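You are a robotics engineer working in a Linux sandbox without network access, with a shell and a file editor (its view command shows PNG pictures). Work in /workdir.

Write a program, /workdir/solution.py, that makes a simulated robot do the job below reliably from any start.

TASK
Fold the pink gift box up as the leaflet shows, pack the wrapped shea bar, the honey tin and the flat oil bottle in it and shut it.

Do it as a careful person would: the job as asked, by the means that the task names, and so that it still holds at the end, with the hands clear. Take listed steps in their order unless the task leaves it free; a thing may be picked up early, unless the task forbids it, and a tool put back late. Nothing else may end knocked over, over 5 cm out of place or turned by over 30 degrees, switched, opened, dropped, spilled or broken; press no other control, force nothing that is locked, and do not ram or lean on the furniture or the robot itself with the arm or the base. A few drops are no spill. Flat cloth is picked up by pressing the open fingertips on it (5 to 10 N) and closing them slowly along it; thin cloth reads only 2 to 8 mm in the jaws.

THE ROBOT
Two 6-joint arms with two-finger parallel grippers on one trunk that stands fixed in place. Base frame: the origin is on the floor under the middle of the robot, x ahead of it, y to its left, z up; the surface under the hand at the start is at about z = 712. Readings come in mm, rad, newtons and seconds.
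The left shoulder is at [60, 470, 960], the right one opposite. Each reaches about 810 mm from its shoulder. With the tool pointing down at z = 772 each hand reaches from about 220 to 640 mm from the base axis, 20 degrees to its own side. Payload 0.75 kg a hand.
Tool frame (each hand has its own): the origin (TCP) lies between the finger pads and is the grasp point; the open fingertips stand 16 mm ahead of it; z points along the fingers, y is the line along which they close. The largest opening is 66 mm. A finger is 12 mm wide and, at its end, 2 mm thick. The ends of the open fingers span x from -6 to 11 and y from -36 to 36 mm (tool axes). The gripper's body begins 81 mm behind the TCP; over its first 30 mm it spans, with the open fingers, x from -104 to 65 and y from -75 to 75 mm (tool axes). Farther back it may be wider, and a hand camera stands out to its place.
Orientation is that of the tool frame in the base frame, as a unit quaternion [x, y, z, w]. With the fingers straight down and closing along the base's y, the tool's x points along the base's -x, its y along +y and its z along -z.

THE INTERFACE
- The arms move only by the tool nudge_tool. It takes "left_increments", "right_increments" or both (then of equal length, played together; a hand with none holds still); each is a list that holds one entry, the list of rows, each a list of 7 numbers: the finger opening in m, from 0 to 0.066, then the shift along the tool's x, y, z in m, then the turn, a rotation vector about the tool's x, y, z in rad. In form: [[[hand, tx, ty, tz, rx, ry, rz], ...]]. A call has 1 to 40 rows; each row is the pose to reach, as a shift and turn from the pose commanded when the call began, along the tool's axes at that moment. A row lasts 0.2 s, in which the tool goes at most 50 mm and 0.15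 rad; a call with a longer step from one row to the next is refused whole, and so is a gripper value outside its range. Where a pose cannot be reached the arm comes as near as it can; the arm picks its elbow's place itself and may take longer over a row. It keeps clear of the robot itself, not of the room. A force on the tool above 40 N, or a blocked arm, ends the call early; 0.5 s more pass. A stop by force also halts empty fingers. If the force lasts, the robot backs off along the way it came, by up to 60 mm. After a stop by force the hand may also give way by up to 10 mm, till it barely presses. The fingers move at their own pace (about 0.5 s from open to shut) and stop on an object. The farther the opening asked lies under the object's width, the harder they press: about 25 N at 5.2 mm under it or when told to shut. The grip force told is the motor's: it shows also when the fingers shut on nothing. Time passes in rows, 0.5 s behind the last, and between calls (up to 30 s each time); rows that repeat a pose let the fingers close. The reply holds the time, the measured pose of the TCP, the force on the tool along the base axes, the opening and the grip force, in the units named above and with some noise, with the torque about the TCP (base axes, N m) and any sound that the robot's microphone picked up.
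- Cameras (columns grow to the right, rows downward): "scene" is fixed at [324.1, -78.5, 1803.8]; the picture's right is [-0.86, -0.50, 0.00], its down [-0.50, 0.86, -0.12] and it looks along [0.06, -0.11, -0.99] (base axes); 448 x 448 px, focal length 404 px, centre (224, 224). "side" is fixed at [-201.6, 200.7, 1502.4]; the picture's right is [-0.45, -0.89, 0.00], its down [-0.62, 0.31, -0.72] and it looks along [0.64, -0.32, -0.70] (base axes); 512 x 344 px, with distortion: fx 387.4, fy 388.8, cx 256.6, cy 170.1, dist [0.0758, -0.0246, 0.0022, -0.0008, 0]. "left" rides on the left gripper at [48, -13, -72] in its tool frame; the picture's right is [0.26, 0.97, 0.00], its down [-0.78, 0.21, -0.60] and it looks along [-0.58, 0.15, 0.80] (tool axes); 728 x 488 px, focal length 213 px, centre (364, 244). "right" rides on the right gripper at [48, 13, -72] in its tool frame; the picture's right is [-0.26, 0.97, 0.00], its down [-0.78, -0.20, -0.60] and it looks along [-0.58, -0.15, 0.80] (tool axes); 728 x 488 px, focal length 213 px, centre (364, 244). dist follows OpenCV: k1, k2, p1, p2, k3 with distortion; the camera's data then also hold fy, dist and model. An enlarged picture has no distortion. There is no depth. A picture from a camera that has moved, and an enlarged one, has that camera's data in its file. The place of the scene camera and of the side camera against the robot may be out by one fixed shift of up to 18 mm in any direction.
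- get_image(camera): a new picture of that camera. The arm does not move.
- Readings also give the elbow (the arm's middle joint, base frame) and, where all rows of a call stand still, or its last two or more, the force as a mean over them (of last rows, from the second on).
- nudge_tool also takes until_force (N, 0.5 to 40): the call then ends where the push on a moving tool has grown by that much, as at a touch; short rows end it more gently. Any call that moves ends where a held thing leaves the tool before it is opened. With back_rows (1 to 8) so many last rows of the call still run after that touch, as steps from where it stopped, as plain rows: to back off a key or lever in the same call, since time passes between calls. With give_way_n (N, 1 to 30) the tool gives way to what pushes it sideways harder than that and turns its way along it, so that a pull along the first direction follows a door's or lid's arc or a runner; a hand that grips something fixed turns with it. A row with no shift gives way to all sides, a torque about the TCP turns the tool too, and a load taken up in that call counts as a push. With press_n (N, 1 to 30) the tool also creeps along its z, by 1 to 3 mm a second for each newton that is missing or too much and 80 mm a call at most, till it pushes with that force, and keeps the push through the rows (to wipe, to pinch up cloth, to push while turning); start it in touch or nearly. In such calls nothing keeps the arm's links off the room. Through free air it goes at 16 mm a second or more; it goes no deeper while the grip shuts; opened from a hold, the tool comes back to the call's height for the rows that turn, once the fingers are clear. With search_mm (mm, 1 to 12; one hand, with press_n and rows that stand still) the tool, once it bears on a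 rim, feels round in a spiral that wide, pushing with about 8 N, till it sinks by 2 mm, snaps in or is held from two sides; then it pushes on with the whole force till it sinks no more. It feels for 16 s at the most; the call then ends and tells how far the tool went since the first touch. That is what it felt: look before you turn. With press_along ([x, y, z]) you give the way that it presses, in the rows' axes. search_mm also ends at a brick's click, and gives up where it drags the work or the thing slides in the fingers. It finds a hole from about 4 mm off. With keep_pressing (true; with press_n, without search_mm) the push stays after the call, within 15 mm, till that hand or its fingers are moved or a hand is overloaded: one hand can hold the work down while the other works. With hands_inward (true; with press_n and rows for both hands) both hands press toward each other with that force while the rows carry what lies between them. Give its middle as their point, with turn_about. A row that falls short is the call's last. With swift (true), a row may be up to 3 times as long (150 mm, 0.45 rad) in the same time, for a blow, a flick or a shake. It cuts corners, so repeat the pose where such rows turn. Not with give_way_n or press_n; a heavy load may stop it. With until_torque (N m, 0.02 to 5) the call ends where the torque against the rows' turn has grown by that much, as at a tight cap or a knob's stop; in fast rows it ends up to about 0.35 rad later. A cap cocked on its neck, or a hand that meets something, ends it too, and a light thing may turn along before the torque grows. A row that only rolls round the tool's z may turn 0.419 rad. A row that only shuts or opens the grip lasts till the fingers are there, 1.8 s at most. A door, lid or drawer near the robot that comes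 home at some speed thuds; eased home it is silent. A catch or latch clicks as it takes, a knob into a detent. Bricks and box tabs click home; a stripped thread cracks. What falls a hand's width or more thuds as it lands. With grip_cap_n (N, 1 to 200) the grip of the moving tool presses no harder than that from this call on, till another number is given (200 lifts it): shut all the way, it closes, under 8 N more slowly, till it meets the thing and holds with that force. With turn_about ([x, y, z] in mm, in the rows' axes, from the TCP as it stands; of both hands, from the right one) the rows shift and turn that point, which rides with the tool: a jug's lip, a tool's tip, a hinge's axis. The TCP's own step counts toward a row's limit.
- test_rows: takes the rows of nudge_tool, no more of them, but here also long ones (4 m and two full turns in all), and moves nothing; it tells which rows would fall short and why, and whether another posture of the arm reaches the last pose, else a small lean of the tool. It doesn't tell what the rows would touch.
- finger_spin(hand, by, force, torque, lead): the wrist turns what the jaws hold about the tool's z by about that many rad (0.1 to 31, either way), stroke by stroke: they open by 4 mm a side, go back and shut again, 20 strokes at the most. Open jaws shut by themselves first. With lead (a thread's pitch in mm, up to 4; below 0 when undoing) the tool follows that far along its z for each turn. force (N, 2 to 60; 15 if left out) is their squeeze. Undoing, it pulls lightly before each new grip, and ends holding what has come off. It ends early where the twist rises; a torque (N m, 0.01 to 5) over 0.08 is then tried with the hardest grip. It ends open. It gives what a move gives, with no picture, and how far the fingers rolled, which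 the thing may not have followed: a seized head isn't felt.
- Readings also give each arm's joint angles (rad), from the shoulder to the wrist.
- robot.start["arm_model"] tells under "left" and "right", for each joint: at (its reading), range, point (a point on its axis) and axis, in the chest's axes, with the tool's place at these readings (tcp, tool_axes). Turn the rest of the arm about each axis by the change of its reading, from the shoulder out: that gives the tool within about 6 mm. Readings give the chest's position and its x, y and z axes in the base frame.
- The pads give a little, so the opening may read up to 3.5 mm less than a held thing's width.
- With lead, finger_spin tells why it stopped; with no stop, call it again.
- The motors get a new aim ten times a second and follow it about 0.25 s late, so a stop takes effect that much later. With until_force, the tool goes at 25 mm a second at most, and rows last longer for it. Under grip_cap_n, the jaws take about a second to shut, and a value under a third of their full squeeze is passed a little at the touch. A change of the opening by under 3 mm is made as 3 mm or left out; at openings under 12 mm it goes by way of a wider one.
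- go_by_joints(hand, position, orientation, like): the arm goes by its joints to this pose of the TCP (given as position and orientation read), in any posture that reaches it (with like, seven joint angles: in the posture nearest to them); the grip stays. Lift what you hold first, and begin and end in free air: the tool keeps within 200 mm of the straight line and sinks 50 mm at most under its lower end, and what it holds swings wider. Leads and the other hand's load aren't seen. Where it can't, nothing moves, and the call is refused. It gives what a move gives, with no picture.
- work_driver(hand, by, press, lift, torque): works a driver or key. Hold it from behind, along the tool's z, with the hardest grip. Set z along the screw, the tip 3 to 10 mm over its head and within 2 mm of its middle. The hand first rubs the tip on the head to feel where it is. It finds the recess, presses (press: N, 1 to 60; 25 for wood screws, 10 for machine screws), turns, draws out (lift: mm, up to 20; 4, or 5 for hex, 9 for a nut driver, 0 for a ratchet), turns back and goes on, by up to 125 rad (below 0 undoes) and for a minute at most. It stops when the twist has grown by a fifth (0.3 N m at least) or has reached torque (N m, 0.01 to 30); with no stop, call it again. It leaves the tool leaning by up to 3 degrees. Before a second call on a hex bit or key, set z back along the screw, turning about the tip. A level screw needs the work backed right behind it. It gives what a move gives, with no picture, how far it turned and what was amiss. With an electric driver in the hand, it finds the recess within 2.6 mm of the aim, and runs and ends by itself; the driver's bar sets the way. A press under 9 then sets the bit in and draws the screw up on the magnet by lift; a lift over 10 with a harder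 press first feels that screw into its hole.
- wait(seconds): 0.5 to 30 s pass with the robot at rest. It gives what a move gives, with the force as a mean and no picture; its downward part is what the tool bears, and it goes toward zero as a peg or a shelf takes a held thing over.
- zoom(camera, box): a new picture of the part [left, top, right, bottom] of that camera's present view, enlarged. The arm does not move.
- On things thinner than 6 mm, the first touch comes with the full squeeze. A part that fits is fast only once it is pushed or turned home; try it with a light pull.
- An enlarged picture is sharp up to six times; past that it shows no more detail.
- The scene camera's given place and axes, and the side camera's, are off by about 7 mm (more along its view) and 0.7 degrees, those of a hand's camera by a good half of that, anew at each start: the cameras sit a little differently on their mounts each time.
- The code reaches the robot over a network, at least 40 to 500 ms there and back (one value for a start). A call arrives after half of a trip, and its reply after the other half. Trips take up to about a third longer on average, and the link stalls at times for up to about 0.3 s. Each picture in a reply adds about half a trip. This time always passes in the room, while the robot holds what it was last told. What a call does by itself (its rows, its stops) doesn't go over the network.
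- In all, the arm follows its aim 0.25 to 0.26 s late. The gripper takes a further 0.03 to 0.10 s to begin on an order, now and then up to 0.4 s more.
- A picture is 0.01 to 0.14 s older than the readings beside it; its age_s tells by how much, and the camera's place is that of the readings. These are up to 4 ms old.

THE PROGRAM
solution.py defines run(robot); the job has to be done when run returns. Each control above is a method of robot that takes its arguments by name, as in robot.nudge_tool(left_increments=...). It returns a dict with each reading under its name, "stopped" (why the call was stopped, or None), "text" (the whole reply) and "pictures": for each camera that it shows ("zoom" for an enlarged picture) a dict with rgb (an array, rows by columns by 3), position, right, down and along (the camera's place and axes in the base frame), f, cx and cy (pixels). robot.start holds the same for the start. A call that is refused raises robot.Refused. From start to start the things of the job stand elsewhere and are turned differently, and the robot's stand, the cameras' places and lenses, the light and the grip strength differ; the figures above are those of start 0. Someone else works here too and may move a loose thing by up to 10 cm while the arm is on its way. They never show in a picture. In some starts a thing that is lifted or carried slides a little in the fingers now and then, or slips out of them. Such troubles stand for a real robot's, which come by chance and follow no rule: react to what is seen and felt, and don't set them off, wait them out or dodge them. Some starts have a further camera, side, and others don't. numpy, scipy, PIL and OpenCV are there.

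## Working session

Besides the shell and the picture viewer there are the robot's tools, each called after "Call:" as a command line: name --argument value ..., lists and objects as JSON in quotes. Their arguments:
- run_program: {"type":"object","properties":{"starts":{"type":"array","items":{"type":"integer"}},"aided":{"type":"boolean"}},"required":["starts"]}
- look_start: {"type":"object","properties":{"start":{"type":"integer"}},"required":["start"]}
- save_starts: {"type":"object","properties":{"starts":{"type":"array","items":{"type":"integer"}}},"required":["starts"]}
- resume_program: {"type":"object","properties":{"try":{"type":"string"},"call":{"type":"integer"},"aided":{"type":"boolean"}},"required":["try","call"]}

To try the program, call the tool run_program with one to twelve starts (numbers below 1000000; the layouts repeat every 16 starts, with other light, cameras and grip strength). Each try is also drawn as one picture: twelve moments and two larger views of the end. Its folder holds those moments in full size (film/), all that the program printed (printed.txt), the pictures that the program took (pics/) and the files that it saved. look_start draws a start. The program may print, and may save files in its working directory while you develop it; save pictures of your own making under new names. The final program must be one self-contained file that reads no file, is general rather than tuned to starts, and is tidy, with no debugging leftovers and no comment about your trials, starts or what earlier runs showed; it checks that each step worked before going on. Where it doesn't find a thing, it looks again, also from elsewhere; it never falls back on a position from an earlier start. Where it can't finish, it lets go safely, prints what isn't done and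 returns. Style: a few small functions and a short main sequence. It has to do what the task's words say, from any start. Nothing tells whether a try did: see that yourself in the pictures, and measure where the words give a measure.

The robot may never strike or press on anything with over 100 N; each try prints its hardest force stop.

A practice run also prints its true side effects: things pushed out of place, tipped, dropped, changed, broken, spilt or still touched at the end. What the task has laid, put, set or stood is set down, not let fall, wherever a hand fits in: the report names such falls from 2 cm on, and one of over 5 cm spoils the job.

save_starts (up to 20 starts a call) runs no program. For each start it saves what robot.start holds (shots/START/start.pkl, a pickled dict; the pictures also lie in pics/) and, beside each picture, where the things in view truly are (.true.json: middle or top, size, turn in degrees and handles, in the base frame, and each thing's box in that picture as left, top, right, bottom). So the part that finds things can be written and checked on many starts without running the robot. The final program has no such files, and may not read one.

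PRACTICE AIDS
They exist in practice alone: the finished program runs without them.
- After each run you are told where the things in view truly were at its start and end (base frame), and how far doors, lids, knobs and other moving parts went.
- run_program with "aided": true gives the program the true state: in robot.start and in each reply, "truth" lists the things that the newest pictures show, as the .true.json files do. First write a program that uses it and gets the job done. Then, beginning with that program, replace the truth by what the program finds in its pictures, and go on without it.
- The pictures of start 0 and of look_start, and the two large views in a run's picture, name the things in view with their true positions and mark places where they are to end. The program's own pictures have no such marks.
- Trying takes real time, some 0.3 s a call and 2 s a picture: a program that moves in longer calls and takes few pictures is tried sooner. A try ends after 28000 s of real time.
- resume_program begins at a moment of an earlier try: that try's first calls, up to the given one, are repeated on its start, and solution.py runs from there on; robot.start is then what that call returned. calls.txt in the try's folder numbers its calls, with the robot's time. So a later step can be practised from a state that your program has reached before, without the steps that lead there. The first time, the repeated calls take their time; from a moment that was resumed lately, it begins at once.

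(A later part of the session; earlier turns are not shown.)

```bash
cd /workdir; cat src/d_sight.py src/e_items.py
```

```text
def drawn(outlines, shape):
    """A mask of what the outlines cover."""
    mask = np.zeros(shape, np.uint8)
    for outline in outlines:
        cv2.fillPoly(mask, [np.round((np.clip(outline, -9999, 9999) - 0.5) * 8).astype(np.int32)], 1, shift=3)
    return mask


def sample(image, pixels):
    return map_coordinates(image, [pixels[..., 1] - 0.5, pixels[..., 0] - 0.5], order=1, mode="nearest")


def past_deck(eye, rays):
    """Whether rays from a camera go down clear of the robot's deck."""
    return rays[..., 0] * (eye[2] - DECK[1]) > np.minimum(rays[..., 2], 0) * (eye[0] - DECK[0])


class View:
    """A picture, the place of its camera, and which of its pixels show card (1), table (-1) or neither."""

    def __init__(self, picture, arm=None):
        self.rgb, self.f, self.centre = picture["rgb"], picture["f"], np.array([picture["cx"], picture["cy"]])
        self.given = np.array(picture["position"], float), np.column_stack([picture[k] for k in ("right", "down", "along")])
        self.arm, self.reading = arm, arm and (arm.read, arm.q)
        logs = np.log(cv2.GaussianBlur(self.rgb.astype(np.float32), (0, 0), 0.7) + 8)
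        red, blue = logs[..., 0] - logs[..., 1], logs[..., 2] - logs[..., 1]
        self.hue = np.dstack([red, blue])
        self.light, self.pink = logs[..., 0], np.minimum(red + blue, 1.3 * red)
        self.pink[(self.rgb[..., 0] > 252) & (self.rgb[..., 1] < 245) & (blue > -0.05)] += 0.12  # card in the sun
        self.place(np.zeros(6))
        rays = np.dstack([*np.indices(red.shape)[::-1] - self.centre[:, None, None], np.full(red.shape, self.f)])
        self.free = (1 - drawn([FINGERS] if arm else [], red.shape)) * past_deck(self.position, rays @ self.axes.T)
        card = (self.pink > 0.14) & (self.light > np.log(70))
        table = (self.pink < 0.1) & (blue < 0) & (self.light > np.log(100)) & (self.rgb[..., 1] < 250)
        self.evidence = (card.astype(np.float32) - table) * self.free
        slope = cv2.GaussianBlur(np.hypot(*np.gradient(logs[..., 1])), (0, 0), 1.2)
        self.lines = np.pad((np.minimum(10 * slope, 1) * self.free)[1:-1, 1:-1], 1)

    def place(self, slack):
        """Puts the camera where the arm's calibration and a further small shift and turn say it is."""
        self.position, self.axes = self.given
        if self.arm:
            (p, R), (true_p, self.tool) = self.reading[0], self.arm.corrected(*self.reading)
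            self.position = true_p + self.tool @ ((self.position - p) @ R + self.arm.error[12:15])
            self.axes = self.tool @ turn(self.arm.error[15:]) @ R.T @ self.axes
        self.position, self.axes = self.position + slack[:3], turn(slack[3:]) @ self.axes

    def project(self, points):
        ahead = (points - self.position) @ self.axes
        return self.centre + self.f * ahead[..., :2] / np.maximum(ahead[..., 2:], 5)

    def plan(self, image, middle, half, step, height):
        """An image as seen from straight above on a level plane; columns run along x and rows along y."""
        grid = np.arange(-half, half + step / 2, step)
        points = np.stack(np.broadcast_arrays(middle[0] + grid, middle[1] + grid[:, None], height), -1)
        pixels = (self.project(points) - 0.5).astype(np.float32)
        return cv2.remap(image, pixels[..., 0], pixels[..., 1], cv2.INTER_LINEAR)

    def bare(self, spots, radius):
        """Whether the table has nothing but its own hue around each spot."""
        hues = np.array([self.plan(self.hue, spot, radius, 4, TABLE) for spot in spots])
        return (abs(hues - np.median(hues, axis=(0, 1, 2))).max(3) > 0.16).mean((1, 2)) < 0.02

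    def shadow(self, box):
        return drawn([self.project(face) for face in box.faces()], self.pink.shape)

    def mismatch(self, box):
        """The share of table seen where the panels around the base should be, and of card seen around the box."""
        covered = self.shadow(box)
        inside = self.evidence[covered > drawn([self.project(box.faces()[0])], covered.shape)]
        around = self.evidence[cv2.dilate(covered, np.ones((17, 17))) > cv2.dilate(covered, np.ones((5, 5)))]
        return (inside < 0).sum() / max(1, (inside > 0).sum()), (around > 0).sum() / max(1, around.size)

    def edges(self, pixels, normals, reach):
        """How far along each normal the card ends, and whether such an end was found."""
        steps = np.arange(-reach - 3, reach + 3.1, 0.5)
        lines = pixels[:, None] + steps[:, None] * normals[:, None]
        pink, light, free = (sample(image, lines) for image in (self.pink, self.light, self.free))
        ends = (pink[:, :-12] > 0.14) & (pink[:, 12:] < 0.14) & (light[:, 12:] > light[:, :-12] - 0.6)
        slope = pink[:, 4:-8] - pink[:, 8:-4]
        merit = slope * ends * free[:, 12:] * free[:, :-12] / (1 + (steps[6:-6] / reach) ** 2 / 2)
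        rows, best = np.arange(len(pixels)), np.clip(merit.argmax(1), 1, merit.shape[1] - 2)
        a, b, c = (slope[rows, best + k] for k in (-1, 0, 1))
        nudge = np.clip(0.25 * (a - c) / np.minimum(a - 2 * b + c, -1e-6), -0.5, 0.5)
        return steps[best + 6] + nudge, (merit[rows, best] > 0.05) & (best == merit.argmax(1))


class Tracker:
    """A Kalman filter over both arms' errors, the slack of the present camera, and the box's place and folds."""

    SLACK, PLACE, FOLDS = slice(36, 42), slice(42, 45), slice(45, None)

    def __init__(self, arms):
        self.state = np.zeros(45 + len(CREASES))
        self.parts = {arm: slice(18 * i, 18 * i + 18) for i, arm in enumerate(arms)}
        for arm, part in self.parts.items():
            arm.error = self.state[part]
        arm_doubt = np.r_[np.radians([1, 1, 1, 2, 2, 2]), [4] * 3, [0.005] * 3, [4] * 3, [0.007] * 3]
        self.cov = np.diag(np.r_[arm_doubt, arm_doubt, [1] * 9, [0.3] * len(CREASES)] ** 2)

    @property
    def box(self):
        return Box(*self.state[self.PLACE], dict(zip(CREASES, self.state[self.FOLDS])))

    def index(self, part):
        return np.arange(len(self.state))[45 + CREASES.index(part) if part in CREASES else part]

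    def assume(self, part, value, doubt=4):
        """Replaces what is known about a crease or another part of the state."""
        index = np.atleast_1d(self.index(part))
        self.cov[index], self.cov[:, index] = 0, 0
        self.state[index], self.cov[index, index] = value, np.square(doubt)

    def search(self, view, yaws):
        """Finds the box anywhere on the table, at one of these turns."""
        middle, box, found = np.array([380, -60]), self.box, []
        seen = view.plan(view.evidence, middle, 600, 3, TABLE)
        for yaw in yaws:
            faces = [(view.position + (face - view.position) * (TABLE - view.position[2]) / (face[:, 2:] - view.position[2]))
                     for face in Box(*box.origin[:2], yaw, box.angles).faces()]
            shape = drawn([(face - box.origin)[:, :2] / 3 + 110.5 for face in faces], (221, 221))
            _, score, _, at = cv2.minMaxLoc(cv2.matchTemplate(seen, shape.astype(np.float32), cv2.TM_CCORR))
            found.append((score, *(middle - 270 + 3 * np.array(at)), yaw))
        self.assume(self.PLACE, max(found)[1:], [20, 20, 4])

    def scan(self, views, names, expected):
        """Finds roughly how far the named creases are folded."""
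        box = self.box

        def merit(angles):
            box.angles.update(zip(names, angles))
            rims = box.rims()
            return sum(cv2.sumElems(view.evidence * view.shadow(box))[0] + 12 * sample(view.lines, view.project(rims)).sum()
                       for view in views) - abs(angles - expected).sum()
        steps = np.arange(-30 * (names[0][0] == "ear"), 127 if "inner" in names else 115, 3.0 * len(names))
        return max(product(steps, repeat=len(names)), key=merit)

    def outline(self, view):
        """Pixels of the box's outline, the outward normal at each, and how the state moves them along it."""
        box, rows, edge_on = self.box, [], []
        covered = view.shadow(box)
        for name, (R, shift, creases) in box.frames().items():
            facing = unit(view.position - shift) @ R[:, 2]
            points = RIMS[name][:, :3] @ R.T + shift + np.sign(facing) * CARD / 2 * R[:, 2]
            edge_on += [view.project(points)] * int(abs(facing) < 0.12)
            out = RIMS[name][:, 3:] @ R.T
            across = np.cross(np.cross(out, R[:, 2]), points - view.position)
            across *= np.sign((across * out).sum(1, keepdims=True)) / np.linalg.norm(across @ view.axes[:, :2], axis=1)[:, None]
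            depth = (points - view.position) @ view.axes[:, 2]
            pull = across * view.f / np.maximum(depth, 5)[:, None]
            J = np.zeros((len(points), len(self.state)))
            J[:, self.SLACK] = -np.c_[pull, np.cross(points - view.position, pull)]
            J[:, self.PLACE] = np.c_[pull[:, :2], np.radians(np.cross(points - box.origin, pull)[:, 2])]
            for crease, (point, axis) in creases.items():
                J[:, self.index(crease)] = np.radians(np.cross(points - point, pull) @ axis)
            rows.append((view.project(points), across @ view.axes[:, :2], J, np.linalg.norm(pull, axis=1), depth))
        pixels, normals, J, scale, depth = map(np.concatenate, zip(*rows))
        if view.arm:
            J[:, self.parts[view.arm]] = J[:, self.SLACK] @ np.c_[
                view.arm.effect(view.reading[1], view.position), np.kron(np.eye(2), view.tool)]
        keep = (depth > 30) & (pixels > 4).all(1) & (pixels < np.array(covered.shape[::-1]) - 4).all(1)
        keep &= sample(view.free, pixels) > sample(cv2.dilate(drawn(edge_on, covered.shape), np.ones((7, 7))), pixels)
        for beyond in (2 + 2.5 * scale, 4 + 4 * scale):
            keep &= sample(covered, pixels + beyond[:, None] * normals) == 0
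        return pixels[keep], normals[keep], J[keep], scale[keep]

    def misfit(self, view, reach):
        """How far the card's edges lie from the outline, how much each counts, and how the state moves them."""
        view.place(self.state[self.SLACK])
        pixels, normals, J, scale = self.outline(view)
        misses, found = view.edges(pixels, normals, reach)
        return misses, found / (1 + (5 * misses / reach) ** 2) / (max(reach / 4, 1) ** 2 + scale ** 2), J

    def fit(self, views, loose=()):
        """Fits the state to the card's edges; keeps the result and returns True if the pictures bear it out."""
        self.assume(self.SLACK, 0, np.repeat([0.5, 0.002] if views[0].arm else [10, 0.012], 3))
        before, prior, known = self.state.copy(), self.state.copy(), np.linalg.inv(self.cov)
        folds = [self.index(name) for name in loose]
        for reach in (30, 20, 20, 12, 9, 8, 5, 4, 3, 3):
            if loose and reach == 9:
                self.state[folds] = prior[folds] = self.scan(views, loose, before[folds])
            misses, weights, J = map(np.concatenate, zip(*[self.misfit(view, reach) for view in views]))
            if reach > 9:
                weights *= ~J[:, folds].any(1)
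            information = known + J.T @ (J * weights[:, None])
            self.state += np.linalg.solve(information, J.T @ (weights * misses) + known @ (prior - self.state))
        holes, spill = np.max([view.mismatch(self.box) for view in views], axis=0)
        surprise = (self.state - prior) @ known @ (self.state - prior)
        self.quality = (((weights > 0) & (abs(misses) < 1.5)).sum(), len(misses), holes, spill, surprise)
        if self.quality[0] > 40 and holes < 0.25 and spill < 0.2 and surprise < 60:
            self.cov = np.linalg.inv(information)
            return True
        self.state[:] = before
        for view in views:
            view.place(np.zeros(6))
        return False

    def loosen(self, loose):
        """Allows for what the hands may have done to the box since it was last seen."""
        self.assume(self.PLACE, self.state[self.PLACE], [12, 12, 4])
        angles = self.box.angles
        firm = LOCKED if angles["front"] > 85 else ()
        for name, angle in angles.items():
            self.assume(name, angle, 4 if name in loose else 0.2 if name in firm else 1 if abs(angle) < 5 else 2)

    def update(self, views, loose=()):
        """Fits the box where it was, or else wherever the pictures show it."""
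        if self.fit(views, loose):
            return True
        place = self.state[self.PLACE].copy()
        self.search(views[0], place[2] + np.arange(-48, 49, 4))
        if self.fit(views, loose):
            return True
        self.assume(self.PLACE, place, [12, 12, 4])
        return False


def oblong(left, right, low, high):
    return np.array([(left, low), (right, low), (right, high), (left, high)], float)


def disc(radius):
    return radius * np.array([along(a) for a in range(0, 360, 10)])


def tones(rgb):
    """Brightness and yellowness, in a form that the strength of the light only shifts."""
    logs = np.log(np.float32(rgb) + 20)
    return np.dstack([logs[..., 1], logs[..., 1] - logs[..., 2]])


class Item:
    """A thing to pack: how its top looks (x runs across the grip), its slot in the box, and where it was last seen."""

    def __init__(self, name, slot, symmetry, outline, *patches):
        self.name, self.slot, self.symmetry, self.outline, self.patches = name, slot, symmetry, outline, patches
        self.width, self.place, self.yaw, self.boxed = np.ptp(outline[:, 0]), None, 0.0, False

    def likeness(self, yaw, step):
        half = int((np.linalg.norm(self.outline, axis=1).max() + 2) / step)
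        rgb = np.full((6 * half + 3, 6 * half + 3, 3), (150, 133, 108), np.float32)
        for outline, colour in self.patches:
            rgb[drawn([(outline @ spin(UP, yaw)[:2, :2].T / step + half + 0.5) * 3], rgb.shape[:2]) > 0] = colour
        return cv2.GaussianBlur(tones(cv2.resize(rgb, (2 * half + 1,) * 2, interpolation=cv2.INTER_AREA)), (0, 0), 1 / step)

    def match(self, view, middle, half, step, yaws, lift=0):
        """The best likeness in a level square, on the table or above it: its score, place and turn."""
        seen = tones(view.plan(view.rgb, middle, half, step, TABLE + 20 + lift))
        seen, found = cv2.GaussianBlur(seen, (0, 0), 1 / step), []
        for yaw in yaws:
            likeness = self.likeness(yaw, step)
            _, score, _, at = cv2.minMaxLoc(cv2.matchTemplate(seen, likeness, cv2.TM_CCOEFF_NORMED))
            found.append((score, *(middle[:2] - half + step * (np.array(at) + len(likeness) // 2)), yaw))
        score, x, y, yaw = max(found)
        return score, np.array([x, y]), yaw

    def find(self, view, middle, half, rivals):
        """Looks for the thing around a point; notes where it lies if nothing else fits better there."""
        _, place, yaw = self.match(view, middle, half, 2, range(0, self.symmetry, 10))
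        self.score, place, yaw = self.match(view, place, 48, 0.75, yaw + np.arange(-8, 9, 2)[:self.symmetry])
        found = self.score > 0.52 and all(
            rival.match(view, place, 46, 2, range(0, rival.symmetry, 10))[0] < self.score for rival in rivals if rival is not self)
        self.place, self.yaw = (place, yaw) if found else (None, 0.0)
        return found

    def footprint(self):
        return self.outline @ spin(UP, self.yaw)[:2, :2].T + self.place


def gifts():
    bar, tin, bottle, ink = oblong(-20, 20, -31, 31), disc(25.5), oblong(-18, 18, -35, 35), (165, 150, 110)
    return [
        Item("honey tin", (1, -26), 1, tin, (tin, (175, 170, 165)), (disc(22.5), (220, 190, 105)), (disc(13), (200, 170, 95))),
        Item("flat oil bottle", (-43, 25), 360, bottle, (oblong(-17.5, 17.5, -35, 20), (70, 100, 50)),
             (oblong(-14, 14, -26, 11), (205, 200, 175)), (oblong(-8, 8, 21, 35), (195, 145, 50))),
        Item("wrapped shea bar", (41, 28), 180, bar, (bar, (215, 200, 155)), (oblong(-2.5, 2.5, -26, 26), ink),
             (oblong(7, 11, -15, 15), ink), (oblong(-11, -7, -15, 15), ink))]
```

```bash
cd /workdir; cat src/f_rig.py src/g_look.py src/h_carry.py
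```

```text
class Rig:
    """Both arms, the cameras, and what is known about the box and the things to pack."""

    def __init__(self, robot):
        self.robot = robot
        self.left, self.right = self.arms = Arm("left", robot.start), Arm("right", robot.start)
        self.scene = View(robot.start["pictures"]["scene"])
        self.tracker, self.items, self.clicks = Tracker(self.arms), gifts(), 0

    @property
    def box(self):
        return self.tracker.box

    def other(self, arm):
        return self.right if arm is self.left else self.left

    def leeway(self, arm, path):
        """How well a path keeps within the arm's reach and clear of the other hand; below zero if it does not."""
        return min(arm.room(path), (gap(path, [self.other(arm).aim]) - 15) / 300)

    def call(self, tool, **arguments):
        reply = getattr(self.robot, tool)(**arguments)
        self.clicks += reply["text"].count("click")
        if "left_position" in reply:
            for arm in self.arms:
                arm.update(reply)
        return reply

    def play(self, paths, **options):
        """Runs the arms along their paths together."""
        count = max(len(path) for path in paths.values())
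        plans = {arm: arm.commands(path + path[-1:] * (count - len(path))) for arm, path in paths.items()}
        rows = {arm: [arm.told] for arm in paths}
        for step in range(count):
            parts = max(rows_between(rows[arm][-1], plans[arm][step], 48, 0.145) for arm in paths)
            for arm in paths:
                rows[arm] += between(rows[arm][-1], plans[arm][step], parts)
        for first in range(1, max(map(len, rows.values())), 40):
            for arm in paths:
                p0, R0 = arm.told[:2]
                options[arm.name + "_increments"] = [[
                    [float(np.clip(grip, 0, 66)) / 1000, *((p - p0) @ R0 / 1000).tolist(), *turn_of(R0.T @ R).tolist()]
                    for p, R, grip in rows[arm][first:first + 40]]]
            reply = self.call("nudge_tool", **options)
            for arm in paths:
                arm.told, arm.aim = rows[arm][:first + 40][-1], paths[arm][-1]
                arm.sure &= "out of reach" not in reply["text"]
            if reply["stopped"]:
                for arm in self.arms:
                    arm.rest_here()
                    arm.push = 0 * UP
                raise Stopped(reply["stopped"])

    def move(self, arm, tip=None, R=None, grip=None, speed=30, hold=0, **options):
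        path = arm.line(tip, R, grip, speed)
        self.play({arm: path + path[-1:] * hold}, **options)

    def resync(self, arm):
        """Gives the motors a known aim again, in free air."""
        if arm.room([arm.aim]) > 0.1:
            p, R = arm.told[:2]
            self.call("go_by_joints", hand=arm.name, position=p.tolist(), like=np.insert(arm.q, 2, 0).tolist(),
                      orientation=Rotation.from_matrix(R).as_quat().tolist())
            arm.sure = True

    def travel(self, arm, tip, R, grip=None, over=None):
        """Goes up, across above the box while the wrist turns the way its joints allow, and down to a pose."""
        if arm.push.any():
            self.withdraw(arm)
        over = over or max(self.box.rims()[:, 2].max() + 40, TABLE + 70)
        start, end = np.r_[arm.aim[0][:2], max(over, arm.aim[0][2])], np.r_[tip[:2], max(over, tip[2])]
        grip = arm.aim[2] if grip is None else grip
        path = arm.line(start)
        q0, q1 = arm.solve(start, arm.aim[1], arm.aim_q, bounded=True)[0], arm.posture(end, R)
        steps = int(max(np.linalg.norm(end - start) / 35, np.abs(q1 - q0).max() / 0.12)) + 1
        for t in np.arange(1, steps + 1) / steps:
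            p, M = arm.true_chain(q0 + (q1 - q0) * t)[:2]
            p = np.r_[(p + M @ TIP)[:2], start[2] + t * (end[2] - start[2])]
            path.append((spared(p, M, 12), M, grip))
        if not arm.sure:
            self.play({arm: path})
            self.resync(arm)
            path = [arm.aim]
        self.play({arm: path + arm.line(tip, R, start=path[-1], speed=20)})

    def follow(self, arm, path, most=25):
        """Follows a path against a springy load, pushing the harder the farther the fingertips trail."""
        for first in range(0, len(path), 2):
            self.play({arm: path[first:first + 2]})
            J = arm.effect(arm.q, arm.aim[0])[:3, :6]
            arm.push = arm.push + 0.8 * np.linalg.solve(J / STIFFNESS @ J.T + 0.3 * np.eye(3), arm.aim[0] - arm.pose()[0])
            arm.push = arm.push * min(1, most / max(np.linalg.norm(arm.push), 1))

    def guarded(self, arm, path, rows=3):
        """Follows a path and stops if something holds the hand back."""
        for first in range(0, len(path), rows):
            self.play({arm: path[first:first + rows]})
            if arm.trail() > 14:
                raise Stopped(f"the {arm.name} hand was held back")

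    def touch(self, arm, tip, R, grip, force=3):
        """Lowers the hand onto what lies at that pose; returns the shift to where it was met."""
        self.move(arm, tip + 7 * UP, R, grip, speed=15)
        arm.push = -force * UP
        self.move(arm, tip, speed=4, hold=1)
        return (arm.pose()[0] - tip) * UP

    def press(self, arm, tip, R, grip, force):
        self.travel(arm, tip + 25 * UP, R, grip)
        rise = self.touch(arm, tip, R, grip)
        arm.push = -force * UP
        self.move(arm, tip + rise, hold=1)

    def withdraw(self, arm, grip=None):
        """Eases off, opens as far as told and draws the fingers back along themselves."""
        arm.push = 0 * UP
        self.move(arm, grip=grip, hold=0 if grip is None else 2)
        self.move(arm, spared(arm.aim[0] - 28 * arm.aim[1][:, 2], arm.aim[1], 3), speed=12)

    def park(self, *arms):
        for arm in arms:
            tip = np.array([260, 400 * arm.side, 1000])
            if np.linalg.norm(arm.aim[0] - tip) > 40:
                self.travel(arm, tip, lean(90 * arm.side, 0, 90 * arm.side))

    def let_go(self):
        """Frees both hands from whatever they touch and takes them away."""
        for _ in range(3):
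            with suppress(Stopped, self.robot.Refused):
                for arm in sorted(self.arms, key=lambda arm: arm.push.any()):
                    arm.rest_here()
                    arm.push = 0 * UP
                    self.move(arm, arm.aim[0] + 3 * UP, grip=min(66, arm.width + 14), hold=2)
                    self.move(arm, spared(arm.aim[0] + 20 * UP - 15 * arm.aim[1][:, 2], arm.aim[1], 12), grip=66, speed=5)
                return self.park(*self.arms)

    def picture(self, arm):
        return View(self.call("get_image", camera=arm.name)["pictures"][arm.name], arm)

    def overview(self, x, y, half):
        """An enlarged picture of a part of the table from the scene camera, with the hands out of its way."""
        self.park(*self.arms)
        size = self.scene.rgb.shape[0]
        half = min(half * self.scene.f / (self.scene.position[2] - TABLE), size / 2)
        corner = np.clip(self.scene.project(np.array([x, y, TABLE])) - half, 0, size - 2 * half)
        reply = self.call("zoom", camera="scene", box=[int(edge) for edge in (*corner, *(corner + 2 * half))])
        return View(reply["pictures"]["zoom"])


LEANS = np.array([lean(side, tilt, roll) for tilt in (0, 20, 40) for side in range(0, 360, 45 if tilt else 360)
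                  for roll in range(0, 360, 30)])


def outlook(arm, target, far, swing, tilt, roll):
    """The pose from which a hand's camera sees a target from that far, above its fingers."""
    R = lean(azimuth(arm.points[1] - target) + swing, tilt, roll)
    return target - R @ (far * unit([-0.08, 0, 1]) + arm.eye), R, 0


def in_sight(arm, eye, points):
    """For each lean of the hand, the share of the points that show above the fingers."""
    x, y, z = ((points - eye) @ LEANS).T
    rise = (0.97 * x - 0.26 * arm.side * y) / np.maximum(z, 1)
    return np.mean((-0.38 < rise) & (rise < 0.2) & (abs(y) < 1.2 * z) & past_deck(eye, points - eye)[:, None], axis=0)


def outlooks(rig, arm, wanted, around, slant=0 * UP):
    """Poses within reach that show the wanted points at about that slant, and many of those around; the best first."""
    effort, rated = 0.1 * np.linalg.norm(turn_of(arm.aim[1].T @ LEANS), axis=1), []
    for far, x, y in product((400, 340, 280), (0, -0.3, 0.3), (0, -0.3, 0.3)):
        eye = wanted.mean(0) + far * unit(UP + slant + [x, y, 0])
        merits = 2 * in_sight(arm, eye, wanted) + 1.5 * in_sight(arm, eye, around) - effort
        merits -= 3 * abs(slant[:2] @ [x, y]) + 0.3 * np.hypot(x, y) + far / 600
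        rated += [(merit, (eye - R @ arm.eye, R, 0)) for merit, R in zip(merits, LEANS)]
    return (pose for _, pose in sorted(rated, key=lambda entry: -entry[0])
            if arm.stretch(pose) < 0.97 and gap([pose], [rig.other(arm).aim]) > 50 and arm.room([pose]) > 0.1)


def view_of(rig, arm, wanted, around, slant=0 * UP, choice=0):
    """Takes a picture of the wanted points from the best pose, or from a later choice."""
    poses = list(islice(outlooks(rig, arm, wanted, around, slant), choice + 1))
    if not poses:
        raise Failed(f"the {arm.name} camera cannot be brought there")
    rig.travel(arm, *poses[-1])
    return rig.picture(arm)


def find_box(rig):
    """Searches the whole table for the box, with the scene camera and, failing that, with the hands' cameras."""
    for arm in (None, rig.right, rig.left):
        if arm:
            rig.park(rig.other(arm))
            rig.travel(arm, *outlook(arm, np.array([380, 100 * arm.side - 100, TABLE]), 450, 0, 25, 90 * arm.side))
        view = rig.picture(arm) if arm else rig.overview(400, -120, 420)
        rig.tracker.search(view, range(0, 360, 4))
        if rig.tracker.fit([view]):
            return
    raise Failed("the box is not to be seen")


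def look(rig, arm, *loose):
    """Measures anew where the box lies and how far the named creases stand; returns the box."""
    for choice in (0, 20, 0, 50):
        box = rig.box
        faces = dict(zip(box.frames(), box.faces()[::2]))
        wanted = np.vstack([faces[name] for name in loose or faces])
        slants = [share * box.way(*PANELS[loose[0]][2]) for share in (-0.7, 0.45)] if loose else [0 * UP]
        views = [view_of(rig, arm, wanted, box.rims()[::8], slant, choice) for slant in slants]
        rig.tracker.loosen(loose)
        if rig.tracker.update(views, loose):
            return rig.box
        if choice == 20:
            find_box(rig)
    raise Failed("the box's edges are not to be made out")


def calibrate(rig):
    """Finds the flat blank, and learns from views of it how far each arm's readings are off."""
    find_box(rig)
    for arm in rig.arms:
        seen = 0
        for far, swing, tilt, roll in ((380, 0, 20, 90), (300, 35, 35, 180), (300, -35, 35, 270), (330, 0, 25, 0),
                                       (260, -20, 15, 225), (260, 20, 15, 45), (340, 0, 30, 315), (340, 0, 25, 135)):
            target = rig.box.at(0, 60) + [0, 60 * arm.side, 0]
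            poses = [outlook(arm, target, far, swing, tilt + more, roll) for more in (0, 10, 20)]
            poses = [pose for pose in poses if arm.room([pose]) > 0.1]
            if poses and seen < 6:
                rig.travel(arm, *poses[0])
                seen += rig.tracker.update([rig.picture(arm)])
        if seen < 3:
            raise Failed(f"the {arm.name} camera does not show the blank")
        rig.park(arm)


def find_items(rig):
    """Finds the things from above, and those that don't show there with the left hand's camera."""
    view = rig.overview(440, 10, 340)
    rig.tracker.loosen(())
    rig.tracker.update([view])
    missing = [item for item in rig.items if not item.find(view, np.array([450, 10]), 320, rig.items)]
    for spot in ((380, 130), (380, -20), (550, 130), (530, -20), (400, -170)):
        if missing:
            target = np.array([*spot, TABLE])
            closer = view_of(rig, rig.left, target[None], target + [(x, y, 0) for x, y in disc(90)])
            missing = [item for item in missing if not item.find(closer, target, 170, rig.items)]
    if missing:
        raise Failed(f"the {missing[0].name} is not to be seen")
    return view


def grip_pose(place, yaw, tilt, sideways, grip):
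    """Fingers on both sides of a thing on the table, tilted about the line along which they close."""
    R = spin(UP, yaw) @ spin([0, 1, 0], sideways) @ spin([1, 0, 0], tilt) @ axes(-UP, np.array([1, 0, 0]))
    return np.r_[place, TABLE + 13 + 0.3 * abs(sideways)] + 6 * R[:, 2], R, grip


def clearance(pose, points):
    """How far fingers and hand keep from the points, and the hand from low things on the table."""
    tip, R, grip = pose
    x, y, z = ((points - tip) @ R).T
    fingers = np.max([z, abs(y) - grip / 2 - 2 + 0.4 * z, x - 8, 0.36 * z - x - 9], axis=0)
    body = np.max([z + 78, abs(y) - 75, x - 62, -x - 107], axis=0)
    return min(fingers.min(), body.min(), (tip + (BODY - TIP) @ R.T)[:, 2].min() - TABLE - 22)


def obstacles(rig, item):
    """Points on the box and on the other things to pack."""
    tops = [rim(other.footprint())[:, :3] + (TABLE + 20) * UP for other in rig.items if other is not item]
    return np.vstack([rig.box.rims(), *tops])


def best_grip(arm, item, place, yaw, tilt, sideways, points):
    """A pose within reach and clear of the points that holds the thing there, at any turn if none is given."""
    yaws = [yaw] if yaw is not None and item.symmetry > 1 else azimuth(arm.points[1][:2] - place) + np.arange(0, 180, 30)
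    for side in sorted({0, sideways, -sideways}, key=abs):
        poses = [grip_pose(place, y + flip, tilt, side, item.width + 7) for y in yaws for flip in (0, 180)]
        poses = [pose for pose in poses if arm.stretch(pose) < 1 and clearance(pose, points) > -1]
        merits = [min(arm.room([pose, (pose[0] + 60 * UP, *pose[1:])]), 0.3, 0.1 + clearance(pose, points) / 50) for pose in poses]
        if max(merits, default=0) > 0.04:
            return poses[np.argmax(merits)]
    return None


def plan_move(rig, item, goals):
    """The arm and its poses at both ends for moving a thing to the first goal (place, turn) that the least tilt reaches."""
    points = obstacles(rig, item)
    tilts = sorted(product((0, 10, -10, 20, -20, 28, -28, 36, -36, 44), (0, 8)), key=lambda t: abs(t[0]) + 3 * t[1])
    for tilt, arm in product(tilts, rig.arms):
        pick = best_grip(arm, item, item.place, item.yaw, *tilt, points)
        for goal in goals if pick else ():
            put = best_grip(arm, item, *goal, *tilt, points)
            if put:
                return arm, pick, put
    return None


def sweep(box):
    """Points that the box covers on its way to the workplace, and where a finger comes at its front."""
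    raised = Box(*SIDE_PLACE.origin[:2], SIDE_PLACE.yaw, {**box.angles, **dict.fromkeys(SIDES, 80)})
    boxes = [box.towards(SIDE_PLACE, share) for share in np.linspace(0, 1, 16)]
    boxes += [raised.towards(WORKPLACE, share) for share in (0.5, 1)]
    return np.vstack([b.cover() for b in boxes] + [WORKPLACE.at(x, -200)[:2] for x in (-54, 0)])


def distance(a, b):
    """The least distance between two sets of points."""
    return np.linalg.norm(np.atleast_2d(a)[:, None] - b, axis=2).min()


def free_spots(rig, view, item, taken):
    """Goals on the bare table, away from the points taken and from the other things, the nearest first."""
    others = np.array([other.place for other in rig.items if other is not item])
    spots = [np.array(spot) for spot in product(range(260, 661, 20), range(-300, 281, 20))]
    spots = [spot for spot in spots if distance(spot, taken) > 68 and distance(spot, others) > 76]
    bare = view.bare(spots, 46)
    return [(spot, None) for spot in sorted(compress(spots, bare), key=lambda spot: np.linalg.norm(spot - item.place))]


def realigned(pose, item, was):
    """A grip pose that follows the thing from where it was thought to lie to where it is now seen."""
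    place, yaw = was
    swing = (item.yaw - yaw + 90) % 180 - 90 if item.symmetry > 1 else 0
    tip, R, grip = swung(pose, np.r_[place, 0], UP, swing)
    return tip + np.r_[item.place - place, 0], R, grip


def take(rig, arm, item, pose):
    """Looks closely at the thing from just above it and grips it; returns the pose of the grip."""
    was, item.boxed = (item.place, item.yaw), False
    rig.travel(arm, pose[0] + 48 * UP, pose[1], 66)
    if not item.find(rig.picture(arm), was[0], 62, ()) or np.linalg.norm(item.place - was[0]) > 16:
        raise Failed(f"the {item.name} is no longer where it was")
    tip, R, _ = realigned(pose, item, was)
    rig.move(arm, tip + 28 * UP, R, min(66, item.width + 13), speed=12, hold=1)
    rig.guarded(arm, arm.line(tip, speed=6), rows=6)
    rig.move(arm, grip=0, hold=5, grip_cap_n=14)
    if not -6 < arm.width - item.width < 4:
        raise Failed(f"the {item.name} is not in the fingers")
    return tip, R, pose[2]


def set_down(rig, arm, item, pose):
    """Carries the thing low to its goal and lets go once it stands."""
    tip, R, grip = pose
    rims, way = rig.box.rims(), np.linspace(arm.aim[0], tip, 30)[:, :2]
    over = rims[[distance(point[:2], way) < 65 for point in rims], 2].max(initial=TABLE + 20) + 20
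    arm.push = 0 * UP
    rig.move(arm, arm.aim[0] + 20 * UP, speed=6)
    rig.travel(arm, np.r_[tip[:2], min(over, TABLE + 72)], R, over=over)
    if abs(arm.width - item.width) > 7:
        raise Failed(f"the {item.name} has slipped from the fingers")
    item.boxed = (abs(rig.box.local(tip[:2])) < 80).all()
    tip = tip + item.boxed * CARD * UP
    rig.guarded(arm, arm.line(tip + 7 * UP, speed=8))
    if rig.touch(arm, tip, R, 0)[2] > 12:
        raise Stopped(f"the {item.name} has met something")
    arm.push = 0 * UP
    rig.move(arm, grip=grip, hold=3)
    rig.move(arm, arm.aim[0] + 30 * UP, speed=8)


def leaning(arm, point, way, least):
    """The least lean towards a side, from the given one on, at which the arm reaches a point."""
    poses = [lean(azimuth(way), tilt, roll) for tilt in range(least, 46, 5) for roll in (180, 0)]
    return max(poses, key=lambda R: min(0.06, arm.room([(point + 40 * UP, R, 66), (point, R, 66)])))


def drag(rig, arm, point, way, force):
    """Slides what lies under a point a little way along the table, with the fingertips pressed on it."""
    rig.press(arm, point, leaning(arm, point, arm.points[1] - point, 15), 20, force)
    rig.move(arm, arm.aim[0] + 55 * way, speed=8)
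    rig.withdraw(arm)


def relocate(rig, view, item, goals):
    """Moves a thing to one of the goals or, where no grip reaches both, first to a handier place."""
    move = plan_move(rig, item, goals)
    if not move:
        spots = free_spots(rig, view, item, np.vstack([rig.box.cover(), item.place]))
        move = plan_move(rig, item, sorted(spots, key=lambda goal: np.linalg.norm(goal[0] - [400, 60]))[:60])
    if move:
        arm, pick, put = move
        pick = take(rig, arm, item, pick)
        try:
            set_down(rig, arm, item, put)
        except Stopped:
            set_down(rig, arm, item, pick)
    else:
        arm = min(rig.arms, key=lambda arm: np.linalg.norm(arm.points[1][:2] - item.place))
        drag(rig, arm, np.r_[item.place, TABLE + 19], unit(np.r_[arm.points[1][:2] - item.place, 0]), 8)


def clear_the_way(rig):
    """Sets aside the things that lie where the blank has to go."""
    for _ in range(8):
        view = find_items(rig)
        taken = sweep(rig.box)
        in_the_way = [item for item in rig.items if distance(rim(item.footprint())[:, :2], taken) < 22]
        if not in_the_way:
            return
        relocate(rig, view, in_the_way[0], free_spots(rig, view, in_the_way[0], taken))
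    raise Failed(f"the {in_the_way[0].name} stays in the way")


def packed(box, item, slack):
    """Whether a thing was set down near its slot and lies clear of where the lid's wings and flap come down."""
    x, y = box.local(item.footprint()).T
    near = item.boxed and np.linalg.norm(box.local(item.place) - item.slot) < slack
    return near and abs(x).max() < 75 and -58 < y.min() and y.max() < 70


def pack(rig):
    for _ in range(9):
        view = find_items(rig)
        if all(packed(rig.box, item, 25) for item in rig.items):
            return
        outside = [item for item in rig.items if not packed(rig.box, item, 11)]
        item = min(outside, key=lambda item: np.linalg.norm(item.place - rig.box.origin[:2]))
        box = look(rig, rig.left)
        relocate(rig, view, item, [(box.at(*item.slot)[:2], box.yaw)])
    raise Failed(f"the {outside[0].name} is not in its place")
```

```bash
cd /workdir; cat dev/h2.py; cat dev/b2.sh dev/x.sh dev/v.sh; ls runs | tail -20; ls start0/pics
```

```text
# ---------------------------------------------------------------- development harness
import builtins,pickle,re,sys,time,traceback
np.set_printoptions(precision=1, suppress=True, linewidth=220)
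_LOG=open('log.txt','w'); _LOG2=open('log2.txt','w')
def log2(*a,**k): builtins.print(*a,**k,file=_LOG2,flush=True)
def print(*a,**k): builtins.print(*a,**k,file=_LOG,flush=True); log2(*a,**k)
SHORT={('side',-1):('left side','LS'),('side',1):('right side','RS'),('ear',-1,-1):('left front ear','LFE'),('ear',1,-1):('right front ear','RFE'),('ear',-1,1):('left back ear','LBE'),('ear',1,1):('right back ear','RBE'),'front':('front wall','FW'),'top':('wall top','WT'),'inner':('inner wall','IW'),'back':('back wall','BW'),'lid':('lid','LID'),'flap':('lid flap','FLAP'),('wing',-1):('left lid wing','LW'),('wing',1):('right lid wing','RW')}
D=dict(n=0,clock=0,seen={},last={},step=0); _T0=time.time()
def tang(k):
    t=D['seen'].get('pink gift box '+SHORT[k][0]); return t and t['now']
def tr(full=True):
    b=D['seen'].get('pink gift box'); cur={}
    if b: cur['box']='(%d %d %d y%d t%d)'%(*b['centre'],b['yaw'],b['tilt'])
    cur.update({k:'%s=%d'%(v[1],round(tang(k))) for k,v in SHORT.items() if tang(k) is not None})
    for k in('honey tin','flat oil bottle','wrapped shea bar'):
        t=D['seen'].get(k)
        if t and not full: cur[k]='%s(%d %d %d y%d t%d)'%(k.split()[-1],*t['centre'],t.get('yaw',0),t.get('tilt',0))
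    last=D['last']
    if not full: D['last']=cur
    return ' '.join(v for k,v in cur.items() if (full and not v.endswith('=0')) or (not full and last.get(k)!=v))
def save(g):
    d=dict(D=D,state=g.tracker.state,cov=g.tracker.cov,arms=[a.__dict__ for a in g.arms],items=[(i.place,i.yaw,i.boxed) for i in g.items],
           rest={k:v for k,v in g.__dict__.items() if isinstance(v,(int,float,bool,tuple)) and k!='arms'})
    with open('states.pkl','ab') as f: pickle.dump(d,f)
_call=Rig.call
def call(g,tool,**k):
    try: r=_call(g,tool,**k)
    except g.robot.Refused as e: D['n']+=1; print('   REFUSED',tool,e); raise
    D['n']+=1; D['clock']=r.get('clock',D['clock']); D['seen'].update({x['name']:x for x in r.get('truth') or []})
    m=[l for l in r['text'].split('\n') if not re.match('clock|left_|right_|chest |(left|right) joints allow|[0-9.]+ times|taken|stopped in|stops so far|$',l)]
    if m and tool not in('zoom','get_image'): print('   TEXT',D['n'],[l[:150] for l in m])
    return r
Rig.call=call
_play=Rig.play
def play(g,paths,**o):
    try: _play(g,paths,**o)
    finally:
        for a in paths:
            p,R=a.pose(); b=g.box; f=sys._getframe(1); names=[]
            while len(names)<2: 
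                if f.f_code.co_name not in('move','wrapped'): names.append(f.f_code.co_name)
                f=f.f_back
            log2(D['n'],a.name[0].upper(),'%.0fs'%D['clock'],'/'.join(names),(p-b.origin)@b.R,'e',(p-a.aim[0])@b.R,'F',np.round(a.force).astype(int),'w',a.width,'%.0fN'%a.squeeze,tr(False))
Rig.play=play
_fit=Tracker.fit
def fit(T,view,loose=()):
    ok=_fit(T,view,loose); (log2 if ok else print)('   fit',D['n'],ok,'%d/%d in %.2f ar %.2f s %.0f'%T.quality); return ok
Tracker.fit=fit
_update=Tracker.update
def update(T,views,loose=()):
    with open('looks.pkl','ab') as f: pickle.dump(dict(n=D['n'],state=T.state.copy(),cov=T.cov.copy(),loose=loose,truth={k:tang(k) for k in SHORT},box=D['seen'].get('pink gift box'),
        views=[(v.arm and v.arm.name,v.reading,v.given[0]) for v in views]),f)
    return _update(T,views,loose)
Tracker.update=update
def est(g,loose):
    b=g.box; t=D['seen'].get('pink gift box'); s='(%d %d y%.0f)'%(*b.origin[:2],b.yaw)
    if t:
        s+=' err %s %.1f'%(b.origin[:2]-t['centre'][:2],(b.yaw-t['yaw']+180)%360-180)
    for k in CREASES:
        if k in loose or (tang(k) is not None and abs(tang(k)-b.angles[k])>6): s+=' %s=%.0f'%(SHORT[k][1],b.angles[k])+('/%.0f'%tang(k) if tang(k) is not None else '')
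    return s
def wrap(name):
    f=globals()[name]
    def wrapped(g,*a,**k):
        save(g); n=D['n']; lab=' '.join(x.name.split()[-1] if isinstance(x,(Arm,Item)) else SHORT[x][1] if isinstance(x,(str,tuple)) and all(isinstance(y,(str,int)) for y in x) and x in SHORT else '%.0f'%x if isinstance(x,(int,float)) else '' for x in a)
        try: r=f(g,*a,**k)
        except Exception as e: print(n,name,lab,'RAISED',repr(e)[:120],tr()); raise
        more=''
        if name=='look': more=est(g,a[1:])
        elif name in('find_items','take','set_down','drag'):
            for i in g.items if name=='find_items' else [x for x in a if isinstance(x,Item)]:
                t=D['seen'].get(i.name); more+=' %s s%.2f'%(i.name.split()[-1],i.score)+(' %s%s t%d'%(np.round(t['centre']).astype(int),np.round(i.place-t['centre'][:2]).astype(int) if name!='set_down' else '',t.get('tilt',0)) if t else ' %s'%i.place)
            if name!='find_items': more+=' w%.1f'%a[0].width
        elif name in('press_tabs_home','roll_front_in','swing_lid','tuck_flap'): more=tr()
        print(n,'%ds'%D['clock'],name,lab.strip(),more); return r
    globals()[name]=wrapped
for _n in 'look stroke crease pinch_and_lead take set_down drag hold roll_front_in press_tabs_home swing_lid tuck_flap find_items'.split(): wrap(_n)
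def resume(robot,run,n):
    f=open('/workdir/runs/%s/states.pkl'%run,'rb')
    while True:
        d=pickle.load(f)
        if d['D']['n']==n: break
    start=robot.start; first=pickle.load(open('/workdir/runs/%s/start.pkl'%run,'rb')); pickle.dump(first,open('start.pkl','wb'))
    class B: start=first
    g=Rig(B); g.robot=robot; g.__dict__.update(d['rest']); D.update(d['D']); g.tracker.state[:]=d['state']; g.tracker.cov=d['cov']
    for a,x in zip(g.arms,d['arms']): a.__dict__.update({k:v for k,v in x.items() if k not in('error','range')})
    for i,x in zip(g.items,d['items']): i.place,i.yaw=x[:2]; i.boxed=x[-1] if len(x)>2 else False; i.score=0
    return g
def attempt(rig,step,what,tries=[4]):
    for _ in range(tries[0]):
        try: step(rig); return True
        except (Failed,rig.robot.Refused) as t: print('Trouble',what,str(t)[:100]); rig.let_go()
    return False
def go(robot,frm=None,until=99,step=None,tries=2):
    attempt.__defaults__[0][0]=tries
    if frm: g=resume(robot,*frm)
    else: pickle.dump(robot.start,open('start.pkl','wb')); g=Rig(robot); D['seen'].update({x['name']:x for x in robot.start.get('truth') or []})
    try:
        for i,(s,what) in enumerate(STEPS):
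            if (D['step'] if step is None else step)<=i<=until:
                D['step']=i; save(g); print('=====',i,s.__name__,'call',D['n'],'%ds'%D['clock'],'real %ds'%(time.time()-_T0),tr())
                if not attempt(g,s,what): print('GAVE UP'); break
        else: g.park(*g.arms)
    except Exception: print(traceback.format_exc())
    D['step']+=1; save(g); print('===== end call',D['n'],'%ds'%D['clock'],'real %ds'%(time.time()-_T0),tr())
#!/bin/sh
# build solution.py from src, the harness and the arguments of go()
cd /workdir; cat src/*.py dev/h2.py > solution.py; echo "def run(robot): go(robot,$1)" >> solution.py; python3 -m py_compile solution.py
#!/bin/sh
# build solution.py from src, the harness and an experiment on stdin
cd /workdir; cat src/*.py dev/h2.py - > solution.py; python3 -m py_compile solution.py
#!/bin/sh
# v.sh run from-step: compact log
sed -n "/===== $2/,\$p" /workdir/runs/$1/log.txt | sed -E 's/ look (right|left)/ L/; s/\([0-9-]+ [0-9-]+ y[0-9-]+\) err //; s/^([0-9]+) [0-9]+s/\1/; s/\[ */[/g; s/  +/ /g; s/stroke (right|left)/str/; s/pinch_and_lead (right|left)/pinch/' | cut -c1-${3:-170} | awk '/^=====|Trouble|RAISED|TEXT|fit |Trace|File|Error/{printf "\n%s\n",$0;next}{printf "%s; ",$0}' | grep -v '^$'; echo
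060_start11
061_start0
062_start0
062_start11
062_start15
063_start15
064_start0
064_start11
064_start12
064_start3
064_start6
064_start9
065_start15
066_start11
067_start11
068_start11
069_start11
070_start11
071_start11
072_start11
000_left.json
000_left.png
000_right.json
000_right.png
000_scene.json
000_scene.png
000_side.json
000_side.png
```

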